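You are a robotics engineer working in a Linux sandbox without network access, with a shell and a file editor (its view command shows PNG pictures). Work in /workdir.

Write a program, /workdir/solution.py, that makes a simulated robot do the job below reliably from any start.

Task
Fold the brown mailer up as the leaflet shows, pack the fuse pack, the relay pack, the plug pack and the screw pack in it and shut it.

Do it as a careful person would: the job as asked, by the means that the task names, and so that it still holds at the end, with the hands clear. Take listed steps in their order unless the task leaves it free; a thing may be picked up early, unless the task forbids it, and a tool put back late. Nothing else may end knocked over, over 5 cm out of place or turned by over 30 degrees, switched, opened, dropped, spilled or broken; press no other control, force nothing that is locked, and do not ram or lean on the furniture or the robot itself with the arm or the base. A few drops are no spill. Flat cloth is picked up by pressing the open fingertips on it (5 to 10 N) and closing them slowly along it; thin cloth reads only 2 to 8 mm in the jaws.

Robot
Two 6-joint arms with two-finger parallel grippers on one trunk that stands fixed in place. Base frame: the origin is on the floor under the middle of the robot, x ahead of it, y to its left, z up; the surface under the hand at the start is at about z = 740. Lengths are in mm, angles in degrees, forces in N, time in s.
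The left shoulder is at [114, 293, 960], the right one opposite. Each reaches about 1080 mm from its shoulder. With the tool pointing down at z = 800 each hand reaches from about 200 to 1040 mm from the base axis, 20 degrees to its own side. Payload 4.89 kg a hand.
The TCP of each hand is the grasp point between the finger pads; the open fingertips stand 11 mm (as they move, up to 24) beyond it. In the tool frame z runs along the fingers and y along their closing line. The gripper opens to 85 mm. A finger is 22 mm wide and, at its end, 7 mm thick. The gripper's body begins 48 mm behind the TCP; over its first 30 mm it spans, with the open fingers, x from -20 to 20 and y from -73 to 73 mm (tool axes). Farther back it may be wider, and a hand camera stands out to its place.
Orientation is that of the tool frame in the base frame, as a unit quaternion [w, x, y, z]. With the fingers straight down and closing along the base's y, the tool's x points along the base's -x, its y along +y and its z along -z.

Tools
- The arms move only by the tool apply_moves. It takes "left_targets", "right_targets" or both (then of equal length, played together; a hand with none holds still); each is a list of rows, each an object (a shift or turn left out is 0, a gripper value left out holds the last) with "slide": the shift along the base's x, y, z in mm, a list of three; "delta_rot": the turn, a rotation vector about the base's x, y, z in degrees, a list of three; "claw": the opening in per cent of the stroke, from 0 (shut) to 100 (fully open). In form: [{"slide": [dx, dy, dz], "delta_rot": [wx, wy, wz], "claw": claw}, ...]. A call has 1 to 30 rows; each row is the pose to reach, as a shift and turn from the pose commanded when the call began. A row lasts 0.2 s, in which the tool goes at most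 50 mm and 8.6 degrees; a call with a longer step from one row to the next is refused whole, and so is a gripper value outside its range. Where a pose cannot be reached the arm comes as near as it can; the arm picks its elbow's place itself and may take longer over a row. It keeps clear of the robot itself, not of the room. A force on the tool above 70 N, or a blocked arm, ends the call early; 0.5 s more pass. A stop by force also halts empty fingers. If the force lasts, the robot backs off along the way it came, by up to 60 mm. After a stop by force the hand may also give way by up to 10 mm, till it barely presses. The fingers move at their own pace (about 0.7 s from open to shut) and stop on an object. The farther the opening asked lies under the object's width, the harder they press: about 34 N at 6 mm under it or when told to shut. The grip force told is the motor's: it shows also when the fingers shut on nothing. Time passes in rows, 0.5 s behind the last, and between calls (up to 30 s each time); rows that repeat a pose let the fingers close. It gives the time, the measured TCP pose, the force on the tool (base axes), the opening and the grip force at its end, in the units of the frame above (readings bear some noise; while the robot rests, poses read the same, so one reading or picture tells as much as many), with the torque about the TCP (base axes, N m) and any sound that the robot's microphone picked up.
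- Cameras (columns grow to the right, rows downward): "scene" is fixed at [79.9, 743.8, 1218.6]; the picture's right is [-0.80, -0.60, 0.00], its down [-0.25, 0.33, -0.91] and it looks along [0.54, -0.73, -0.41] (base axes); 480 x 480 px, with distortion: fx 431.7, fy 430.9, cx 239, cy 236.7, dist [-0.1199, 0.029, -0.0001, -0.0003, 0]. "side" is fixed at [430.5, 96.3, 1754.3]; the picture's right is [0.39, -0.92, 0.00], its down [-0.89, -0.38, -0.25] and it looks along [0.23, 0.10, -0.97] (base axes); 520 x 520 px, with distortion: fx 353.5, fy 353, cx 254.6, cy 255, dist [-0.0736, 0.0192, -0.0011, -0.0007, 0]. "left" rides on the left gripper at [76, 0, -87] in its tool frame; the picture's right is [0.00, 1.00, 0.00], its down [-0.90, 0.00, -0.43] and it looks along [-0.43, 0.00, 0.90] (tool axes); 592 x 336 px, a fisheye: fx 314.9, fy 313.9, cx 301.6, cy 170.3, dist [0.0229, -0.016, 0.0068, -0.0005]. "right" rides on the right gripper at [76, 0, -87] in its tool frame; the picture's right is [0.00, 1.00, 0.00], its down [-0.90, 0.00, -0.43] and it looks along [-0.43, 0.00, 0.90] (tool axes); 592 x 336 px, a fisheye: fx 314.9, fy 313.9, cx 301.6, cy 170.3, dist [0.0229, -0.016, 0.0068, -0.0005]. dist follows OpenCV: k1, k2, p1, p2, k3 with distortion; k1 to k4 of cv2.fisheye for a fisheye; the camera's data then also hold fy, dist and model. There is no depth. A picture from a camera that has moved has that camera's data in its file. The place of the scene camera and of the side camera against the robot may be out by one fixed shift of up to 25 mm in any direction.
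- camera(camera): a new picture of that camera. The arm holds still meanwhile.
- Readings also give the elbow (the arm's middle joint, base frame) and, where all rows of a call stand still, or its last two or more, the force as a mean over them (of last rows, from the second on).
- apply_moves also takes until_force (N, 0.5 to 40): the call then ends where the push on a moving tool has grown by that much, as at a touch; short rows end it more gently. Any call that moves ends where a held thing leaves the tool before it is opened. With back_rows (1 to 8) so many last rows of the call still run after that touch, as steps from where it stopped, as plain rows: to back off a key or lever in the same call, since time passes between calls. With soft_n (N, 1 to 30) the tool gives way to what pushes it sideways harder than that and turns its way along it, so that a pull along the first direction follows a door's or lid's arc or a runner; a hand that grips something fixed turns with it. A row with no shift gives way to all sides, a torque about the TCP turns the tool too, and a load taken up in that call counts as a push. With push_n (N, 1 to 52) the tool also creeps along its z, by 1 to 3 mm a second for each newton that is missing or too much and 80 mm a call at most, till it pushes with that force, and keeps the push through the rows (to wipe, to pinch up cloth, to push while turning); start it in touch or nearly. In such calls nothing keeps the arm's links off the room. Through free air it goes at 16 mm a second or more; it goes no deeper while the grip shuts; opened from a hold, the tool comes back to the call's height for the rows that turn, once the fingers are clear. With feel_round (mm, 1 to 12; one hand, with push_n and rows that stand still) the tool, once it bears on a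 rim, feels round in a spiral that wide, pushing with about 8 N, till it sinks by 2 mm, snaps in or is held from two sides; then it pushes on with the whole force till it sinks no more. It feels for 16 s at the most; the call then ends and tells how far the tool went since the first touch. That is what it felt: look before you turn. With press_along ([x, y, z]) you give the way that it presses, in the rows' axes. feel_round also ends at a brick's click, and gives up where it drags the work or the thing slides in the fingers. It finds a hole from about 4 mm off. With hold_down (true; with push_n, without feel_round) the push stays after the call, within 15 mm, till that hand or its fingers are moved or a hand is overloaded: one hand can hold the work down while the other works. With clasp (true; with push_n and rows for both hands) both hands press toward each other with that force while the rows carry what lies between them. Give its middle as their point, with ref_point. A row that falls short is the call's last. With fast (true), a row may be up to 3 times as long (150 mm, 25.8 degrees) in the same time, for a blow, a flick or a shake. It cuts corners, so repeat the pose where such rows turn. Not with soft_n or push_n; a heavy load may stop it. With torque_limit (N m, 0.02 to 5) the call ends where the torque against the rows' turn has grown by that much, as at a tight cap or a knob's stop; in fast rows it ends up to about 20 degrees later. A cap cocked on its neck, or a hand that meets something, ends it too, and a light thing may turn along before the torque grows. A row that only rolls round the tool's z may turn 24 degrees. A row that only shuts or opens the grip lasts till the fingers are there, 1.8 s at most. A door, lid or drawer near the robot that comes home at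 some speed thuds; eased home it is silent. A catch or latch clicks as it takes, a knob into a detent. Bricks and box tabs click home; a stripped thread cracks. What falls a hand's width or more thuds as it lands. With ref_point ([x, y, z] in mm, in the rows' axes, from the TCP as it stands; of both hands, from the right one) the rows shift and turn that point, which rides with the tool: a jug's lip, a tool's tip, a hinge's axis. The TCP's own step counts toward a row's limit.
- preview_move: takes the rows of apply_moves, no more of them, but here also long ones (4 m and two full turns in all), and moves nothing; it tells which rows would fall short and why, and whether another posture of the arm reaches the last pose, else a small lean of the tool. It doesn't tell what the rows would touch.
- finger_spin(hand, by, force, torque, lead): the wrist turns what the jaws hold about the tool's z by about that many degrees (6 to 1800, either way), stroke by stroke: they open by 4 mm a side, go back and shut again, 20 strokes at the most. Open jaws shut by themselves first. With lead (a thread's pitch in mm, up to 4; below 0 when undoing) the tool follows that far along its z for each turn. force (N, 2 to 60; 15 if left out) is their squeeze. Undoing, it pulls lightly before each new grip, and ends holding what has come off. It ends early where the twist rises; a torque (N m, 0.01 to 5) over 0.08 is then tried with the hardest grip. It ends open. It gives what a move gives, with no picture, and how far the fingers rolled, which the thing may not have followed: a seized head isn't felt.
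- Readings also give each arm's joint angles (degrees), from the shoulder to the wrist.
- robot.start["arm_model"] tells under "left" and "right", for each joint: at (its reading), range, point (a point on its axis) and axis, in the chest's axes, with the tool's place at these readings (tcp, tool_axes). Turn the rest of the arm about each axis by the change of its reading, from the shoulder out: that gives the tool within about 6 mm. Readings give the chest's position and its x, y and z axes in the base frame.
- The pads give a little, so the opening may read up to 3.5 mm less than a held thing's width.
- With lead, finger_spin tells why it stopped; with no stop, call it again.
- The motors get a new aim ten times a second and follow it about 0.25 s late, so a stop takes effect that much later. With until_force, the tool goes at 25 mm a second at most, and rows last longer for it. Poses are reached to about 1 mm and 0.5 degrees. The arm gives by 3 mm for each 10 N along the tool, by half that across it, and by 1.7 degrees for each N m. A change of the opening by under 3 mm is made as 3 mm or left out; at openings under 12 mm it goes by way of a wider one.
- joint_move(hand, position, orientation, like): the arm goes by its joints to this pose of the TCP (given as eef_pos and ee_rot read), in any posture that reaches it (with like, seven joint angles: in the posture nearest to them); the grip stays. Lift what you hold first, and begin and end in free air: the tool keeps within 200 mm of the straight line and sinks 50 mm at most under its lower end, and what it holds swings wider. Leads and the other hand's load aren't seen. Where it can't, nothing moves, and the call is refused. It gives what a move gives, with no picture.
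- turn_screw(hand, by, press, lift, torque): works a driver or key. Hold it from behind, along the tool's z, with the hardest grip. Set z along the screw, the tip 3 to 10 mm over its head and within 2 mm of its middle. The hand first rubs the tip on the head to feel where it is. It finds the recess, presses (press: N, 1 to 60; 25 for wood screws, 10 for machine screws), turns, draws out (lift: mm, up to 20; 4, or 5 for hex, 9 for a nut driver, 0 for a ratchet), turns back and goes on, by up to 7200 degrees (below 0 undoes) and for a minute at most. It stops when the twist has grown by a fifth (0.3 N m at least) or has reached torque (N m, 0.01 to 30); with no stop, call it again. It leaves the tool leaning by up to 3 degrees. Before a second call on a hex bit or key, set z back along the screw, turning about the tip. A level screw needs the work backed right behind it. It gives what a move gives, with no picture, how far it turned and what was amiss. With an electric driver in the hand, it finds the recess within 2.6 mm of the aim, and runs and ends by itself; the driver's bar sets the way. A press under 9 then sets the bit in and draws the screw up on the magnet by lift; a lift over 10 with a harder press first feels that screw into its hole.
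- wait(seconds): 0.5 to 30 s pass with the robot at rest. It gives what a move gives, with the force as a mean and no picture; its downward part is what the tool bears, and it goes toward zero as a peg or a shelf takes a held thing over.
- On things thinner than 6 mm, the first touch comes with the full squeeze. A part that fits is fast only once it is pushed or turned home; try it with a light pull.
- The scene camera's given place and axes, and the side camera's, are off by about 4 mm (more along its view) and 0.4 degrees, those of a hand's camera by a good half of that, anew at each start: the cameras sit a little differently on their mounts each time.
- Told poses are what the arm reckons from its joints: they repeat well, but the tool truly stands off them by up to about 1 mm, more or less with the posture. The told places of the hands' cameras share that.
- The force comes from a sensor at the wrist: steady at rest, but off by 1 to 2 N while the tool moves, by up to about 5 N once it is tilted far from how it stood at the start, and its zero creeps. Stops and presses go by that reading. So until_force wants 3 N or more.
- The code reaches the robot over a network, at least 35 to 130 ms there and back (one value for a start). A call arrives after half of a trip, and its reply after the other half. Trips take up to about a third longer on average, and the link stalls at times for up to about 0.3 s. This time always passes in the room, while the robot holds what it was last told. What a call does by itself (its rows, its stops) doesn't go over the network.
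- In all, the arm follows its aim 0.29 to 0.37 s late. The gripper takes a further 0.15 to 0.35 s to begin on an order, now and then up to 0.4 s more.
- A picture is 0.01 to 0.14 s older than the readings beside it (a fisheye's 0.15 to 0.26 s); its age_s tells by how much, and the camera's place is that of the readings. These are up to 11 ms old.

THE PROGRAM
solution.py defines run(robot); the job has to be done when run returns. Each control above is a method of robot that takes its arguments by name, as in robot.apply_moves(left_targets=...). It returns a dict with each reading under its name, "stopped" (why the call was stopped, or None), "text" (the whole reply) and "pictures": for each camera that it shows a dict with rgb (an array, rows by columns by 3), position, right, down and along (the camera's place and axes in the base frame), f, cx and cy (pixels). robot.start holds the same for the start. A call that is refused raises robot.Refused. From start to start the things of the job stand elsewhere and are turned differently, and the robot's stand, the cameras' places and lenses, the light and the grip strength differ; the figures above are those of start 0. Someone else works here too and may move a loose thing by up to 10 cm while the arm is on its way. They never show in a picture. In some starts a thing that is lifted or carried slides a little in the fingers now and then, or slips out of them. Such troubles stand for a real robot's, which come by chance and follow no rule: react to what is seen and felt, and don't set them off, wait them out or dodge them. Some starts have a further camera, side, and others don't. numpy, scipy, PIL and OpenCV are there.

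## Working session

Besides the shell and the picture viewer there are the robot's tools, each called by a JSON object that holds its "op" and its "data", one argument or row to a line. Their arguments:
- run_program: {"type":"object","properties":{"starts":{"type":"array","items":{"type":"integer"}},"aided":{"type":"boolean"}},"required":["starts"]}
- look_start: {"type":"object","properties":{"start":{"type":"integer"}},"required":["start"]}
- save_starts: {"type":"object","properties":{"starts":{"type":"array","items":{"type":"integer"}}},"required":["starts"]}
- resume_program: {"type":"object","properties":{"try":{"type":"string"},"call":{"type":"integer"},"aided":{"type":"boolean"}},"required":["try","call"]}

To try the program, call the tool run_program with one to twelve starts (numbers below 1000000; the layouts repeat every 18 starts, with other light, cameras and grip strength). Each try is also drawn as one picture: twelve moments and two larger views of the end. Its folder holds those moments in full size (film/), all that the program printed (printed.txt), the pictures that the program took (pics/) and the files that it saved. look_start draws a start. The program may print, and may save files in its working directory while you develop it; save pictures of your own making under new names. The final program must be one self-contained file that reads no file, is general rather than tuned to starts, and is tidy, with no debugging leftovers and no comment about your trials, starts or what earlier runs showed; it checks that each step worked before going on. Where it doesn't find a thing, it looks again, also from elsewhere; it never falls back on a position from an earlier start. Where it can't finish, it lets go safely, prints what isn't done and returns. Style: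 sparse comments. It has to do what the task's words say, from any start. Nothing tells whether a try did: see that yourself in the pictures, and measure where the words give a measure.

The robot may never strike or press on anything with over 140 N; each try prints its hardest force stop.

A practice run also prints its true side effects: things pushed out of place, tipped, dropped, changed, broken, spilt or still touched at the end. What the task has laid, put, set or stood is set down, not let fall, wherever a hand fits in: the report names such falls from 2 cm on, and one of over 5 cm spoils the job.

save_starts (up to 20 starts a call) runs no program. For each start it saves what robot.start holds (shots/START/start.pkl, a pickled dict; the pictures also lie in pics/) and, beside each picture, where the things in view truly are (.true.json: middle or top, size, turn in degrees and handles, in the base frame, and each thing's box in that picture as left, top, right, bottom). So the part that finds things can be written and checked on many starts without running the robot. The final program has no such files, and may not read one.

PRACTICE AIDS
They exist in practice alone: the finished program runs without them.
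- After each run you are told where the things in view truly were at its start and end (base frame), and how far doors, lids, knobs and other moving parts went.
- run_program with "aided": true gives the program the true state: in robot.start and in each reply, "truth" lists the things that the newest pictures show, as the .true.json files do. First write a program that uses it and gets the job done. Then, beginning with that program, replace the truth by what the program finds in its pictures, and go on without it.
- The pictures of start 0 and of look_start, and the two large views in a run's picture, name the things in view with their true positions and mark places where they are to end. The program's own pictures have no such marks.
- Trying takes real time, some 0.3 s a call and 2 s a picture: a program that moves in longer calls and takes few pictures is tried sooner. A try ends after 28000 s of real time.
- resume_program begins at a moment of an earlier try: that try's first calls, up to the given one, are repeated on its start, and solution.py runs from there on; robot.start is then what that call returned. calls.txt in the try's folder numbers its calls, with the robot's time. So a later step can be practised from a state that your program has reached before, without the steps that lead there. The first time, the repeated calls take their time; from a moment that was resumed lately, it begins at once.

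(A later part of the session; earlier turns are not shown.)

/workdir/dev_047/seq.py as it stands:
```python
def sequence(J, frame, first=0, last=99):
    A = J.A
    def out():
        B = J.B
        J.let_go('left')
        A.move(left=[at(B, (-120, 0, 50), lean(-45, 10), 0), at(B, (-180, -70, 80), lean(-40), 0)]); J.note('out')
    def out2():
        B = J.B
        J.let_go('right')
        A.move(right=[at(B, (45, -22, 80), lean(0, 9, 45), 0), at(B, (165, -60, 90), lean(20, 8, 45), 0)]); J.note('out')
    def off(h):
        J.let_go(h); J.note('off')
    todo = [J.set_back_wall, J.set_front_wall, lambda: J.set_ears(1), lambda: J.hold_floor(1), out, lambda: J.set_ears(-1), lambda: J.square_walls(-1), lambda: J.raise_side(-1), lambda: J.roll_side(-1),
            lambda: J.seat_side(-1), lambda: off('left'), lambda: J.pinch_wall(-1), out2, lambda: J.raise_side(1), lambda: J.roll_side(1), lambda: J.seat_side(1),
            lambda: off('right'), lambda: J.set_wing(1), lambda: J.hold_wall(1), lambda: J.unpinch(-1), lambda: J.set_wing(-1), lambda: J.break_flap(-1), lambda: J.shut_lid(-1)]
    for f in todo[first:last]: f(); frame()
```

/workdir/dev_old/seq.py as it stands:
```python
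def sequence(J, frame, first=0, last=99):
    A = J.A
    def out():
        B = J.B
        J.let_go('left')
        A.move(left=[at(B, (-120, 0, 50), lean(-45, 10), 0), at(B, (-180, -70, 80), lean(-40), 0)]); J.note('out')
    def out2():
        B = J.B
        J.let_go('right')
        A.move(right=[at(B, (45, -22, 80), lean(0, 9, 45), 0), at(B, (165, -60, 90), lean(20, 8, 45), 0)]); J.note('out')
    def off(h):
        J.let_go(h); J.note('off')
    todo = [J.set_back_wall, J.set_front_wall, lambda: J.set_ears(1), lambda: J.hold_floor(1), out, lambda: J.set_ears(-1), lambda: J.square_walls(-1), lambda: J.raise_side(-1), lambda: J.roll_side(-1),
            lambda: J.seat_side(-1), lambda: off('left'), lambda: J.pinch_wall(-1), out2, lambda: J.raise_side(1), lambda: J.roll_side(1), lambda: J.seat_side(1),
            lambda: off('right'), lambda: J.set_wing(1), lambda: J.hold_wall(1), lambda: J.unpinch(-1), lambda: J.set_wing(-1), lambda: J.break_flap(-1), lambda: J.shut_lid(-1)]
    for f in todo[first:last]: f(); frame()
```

View /workdir/dev/a.png

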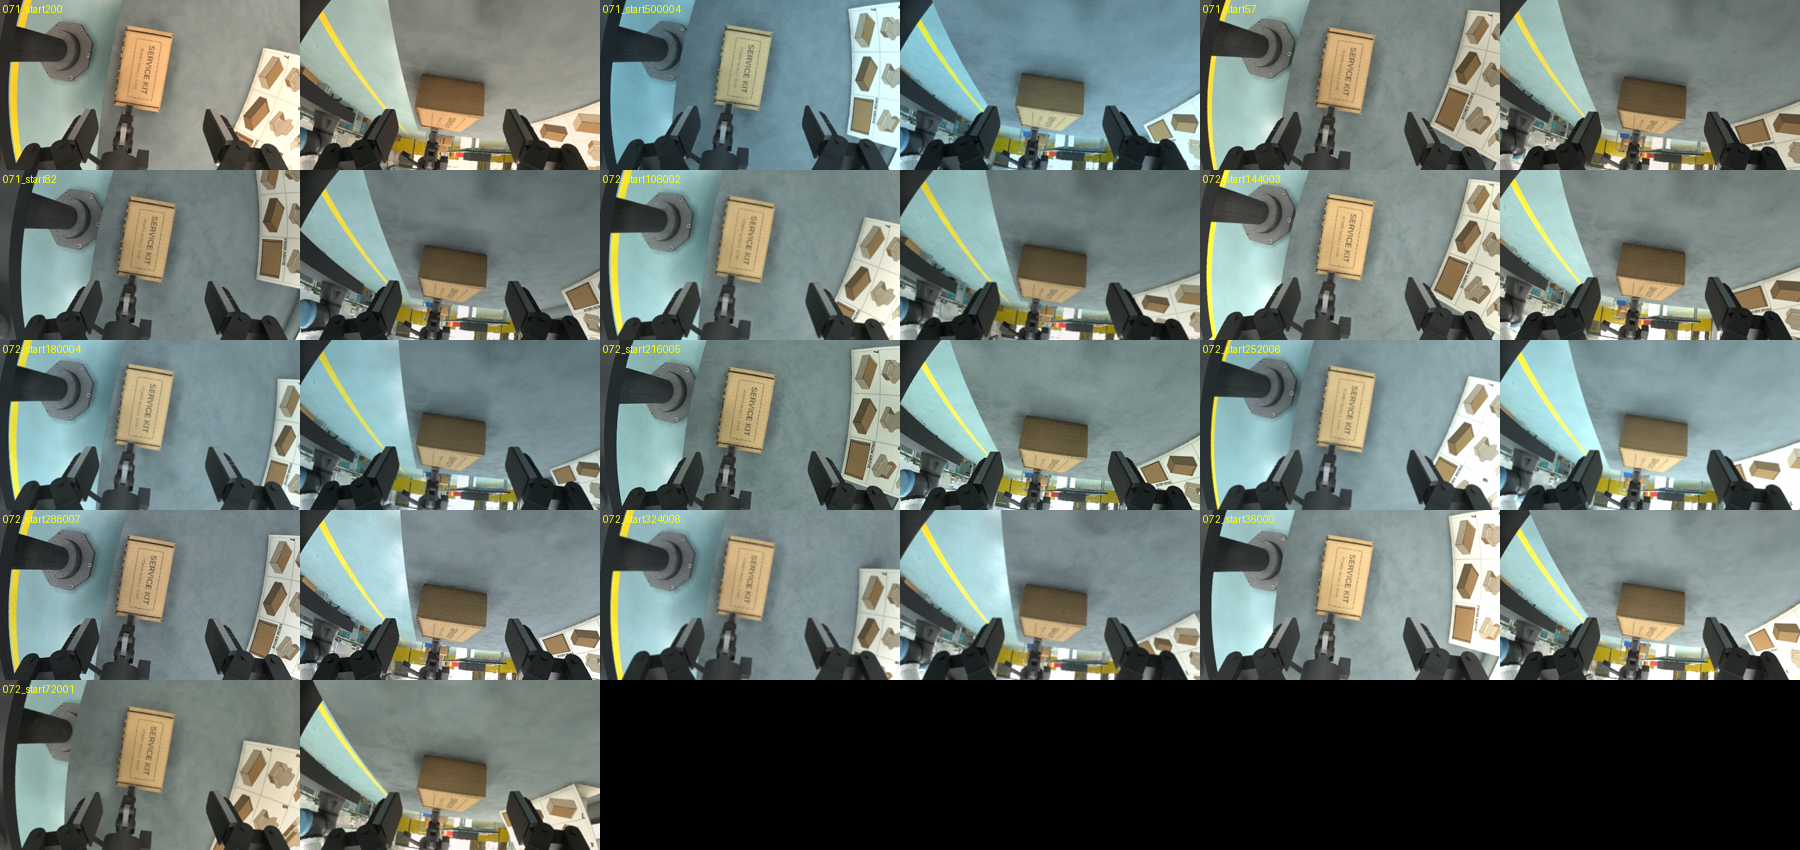

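```bash
cd /workdir && ls runs | tail -15; ls runs/072_start144003 runs/072_start144003/pics | head -100; cat dev/ends.py; cat dev/seq.py
```

```text
069_start77778
069_start999999
071_start200
071_start500004
071_start57
071_start82
072_start108002
072_start144003
072_start180004
072_start216005
072_start252006
072_start288007
072_start324008
072_start36000
072_start72001
runs/072_start144003:
calls.txt
film
film.png
pics
printed.txt
solution.py

runs/072_start144003/pics:
000_left.json
000_left.png
000_right.json
000_right.png
000_scene.json
000_scene.png
000_side.json
000_side.png
003_left.json
003_left.png
004_right.json
004_right.png
008_left.json
008_left.png
009_right.json
009_right.png
012_left.json
012_left.png
013_right.json
013_right.png
017_left.json
017_left.png
018_right.json
018_right.png
027_right.json
027_right.png
031_right.json
031_right.png
043_left.json
043_left.png
044_right.json
044_right.png
058_left.json
058_left.png
060_right.json
060_right.png
063_left.json
063_left.png
064_right.json
064_right.png
068_left.json
068_left.png
069_right.json
069_right.png
073_left.json
073_left.png
074_right.json
074_right.png
098_right.json
098_right.png
111_right.json
111_right.png
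132_right.json
132_right.png
147_right.json
147_right.png
155_left.json
155_left.png
170_left.json
170_left.png
175_left.json
175_left.png
187_left.json
187_left.png
211_left.json
211_left.png
218_right.json
218_right.png
229_right.json
229_right.png
247_right.json
247_right.png
253_left.json
253_left.png
258_left.json
258_left.png
261_left.json
261_left.png
269_right.json
269_right.png
275_left.json
275_left.png
278_left.json
278_left.png
282_left.json
282_left.png
285_left.json
285_left.png
292_right.json
292_right.png
298_left.json
import sys, glob
from PIL import Image, ImageDraw
runs = sorted(sum((glob.glob(f'/workdir/runs/{r}_start*') for r in sys.argv[2:]), []))
tiles = []
for r in runs:
    pics = sorted(glob.glob(r + '/pics/*.png'))
    a, b = [Image.open(p).convert('RGB') for p in pics[-4:-2]]
    t = Image.new('RGB', (600, 170))
    t.paste(a.resize((300, 170)), (0, 0)); t.paste(b.resize((300, 170)), (300, 0))
    ImageDraw.Draw(t).text((3, 3), r.split('/')[-1], fill='yellow')
    tiles.append(t)
cols = 3
out = Image.new('RGB', (600 * cols, 170 * -(-len(tiles) // cols)))
for k, t in enumerate(tiles): out.paste(t, (600 * (k % cols), 170 * (k // cols)))
out.save(sys.argv[1])
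import glob, json, sys, numpy as np
for d in sorted(sum((glob.glob(f'/workdir/runs/{r}_*') for r in sys.argv[1:]), [])):
    s = []
    for f in sorted(glob.glob(d + '/pics/*.json')):
        if '/000_' in f or 'true' in f: continue
        c = json.load(open(f)); p = np.array(c['position']); a = np.array(c['along'])
        z = p[2] - 740; tilt = np.degrees(np.arccos(-a[2]))
        k = abs(tilt - 38.5) < 2
        if k and 205 < z < 222: t = 'h'
        elif k and 118 < z < 140: t = 'g'
        elif k and 188 < z < 203: t = 'B'
        elif z > 450: t = 'S'
        else: t = '.'
        s.append(t)
    s = ''.join(s)
    print(d.split('/')[-1], s.count('B'), s)
```

```bash
cd /workdir && cat runs/072_start144003/printed.txt; python3 - <<'E'
import glob, json, numpy as np
from PIL import Image, ImageDraw
d='runs/072_start144003'
fs=[f for f in sorted(glob.glob(d+'/pics/*.json')) if '/000_' not in f and 'true' not in f]
fs=fs[-38:-8]
out=Image.new('RGB',(360*5,205*6))
for k,f in enumerate(fs):
    im=Image.open(f[:-5]+'.png').convert('RGB').resize((360,205))
    ImageDraw.Draw(im).text((3,3),f.split('/')[-1],fill='yellow')
    out.paste(im,(360*(k%5),205*(k//5)))
out.save('dev/b.png')
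E
```

```text
The mailer is folded, packed and shut.
```

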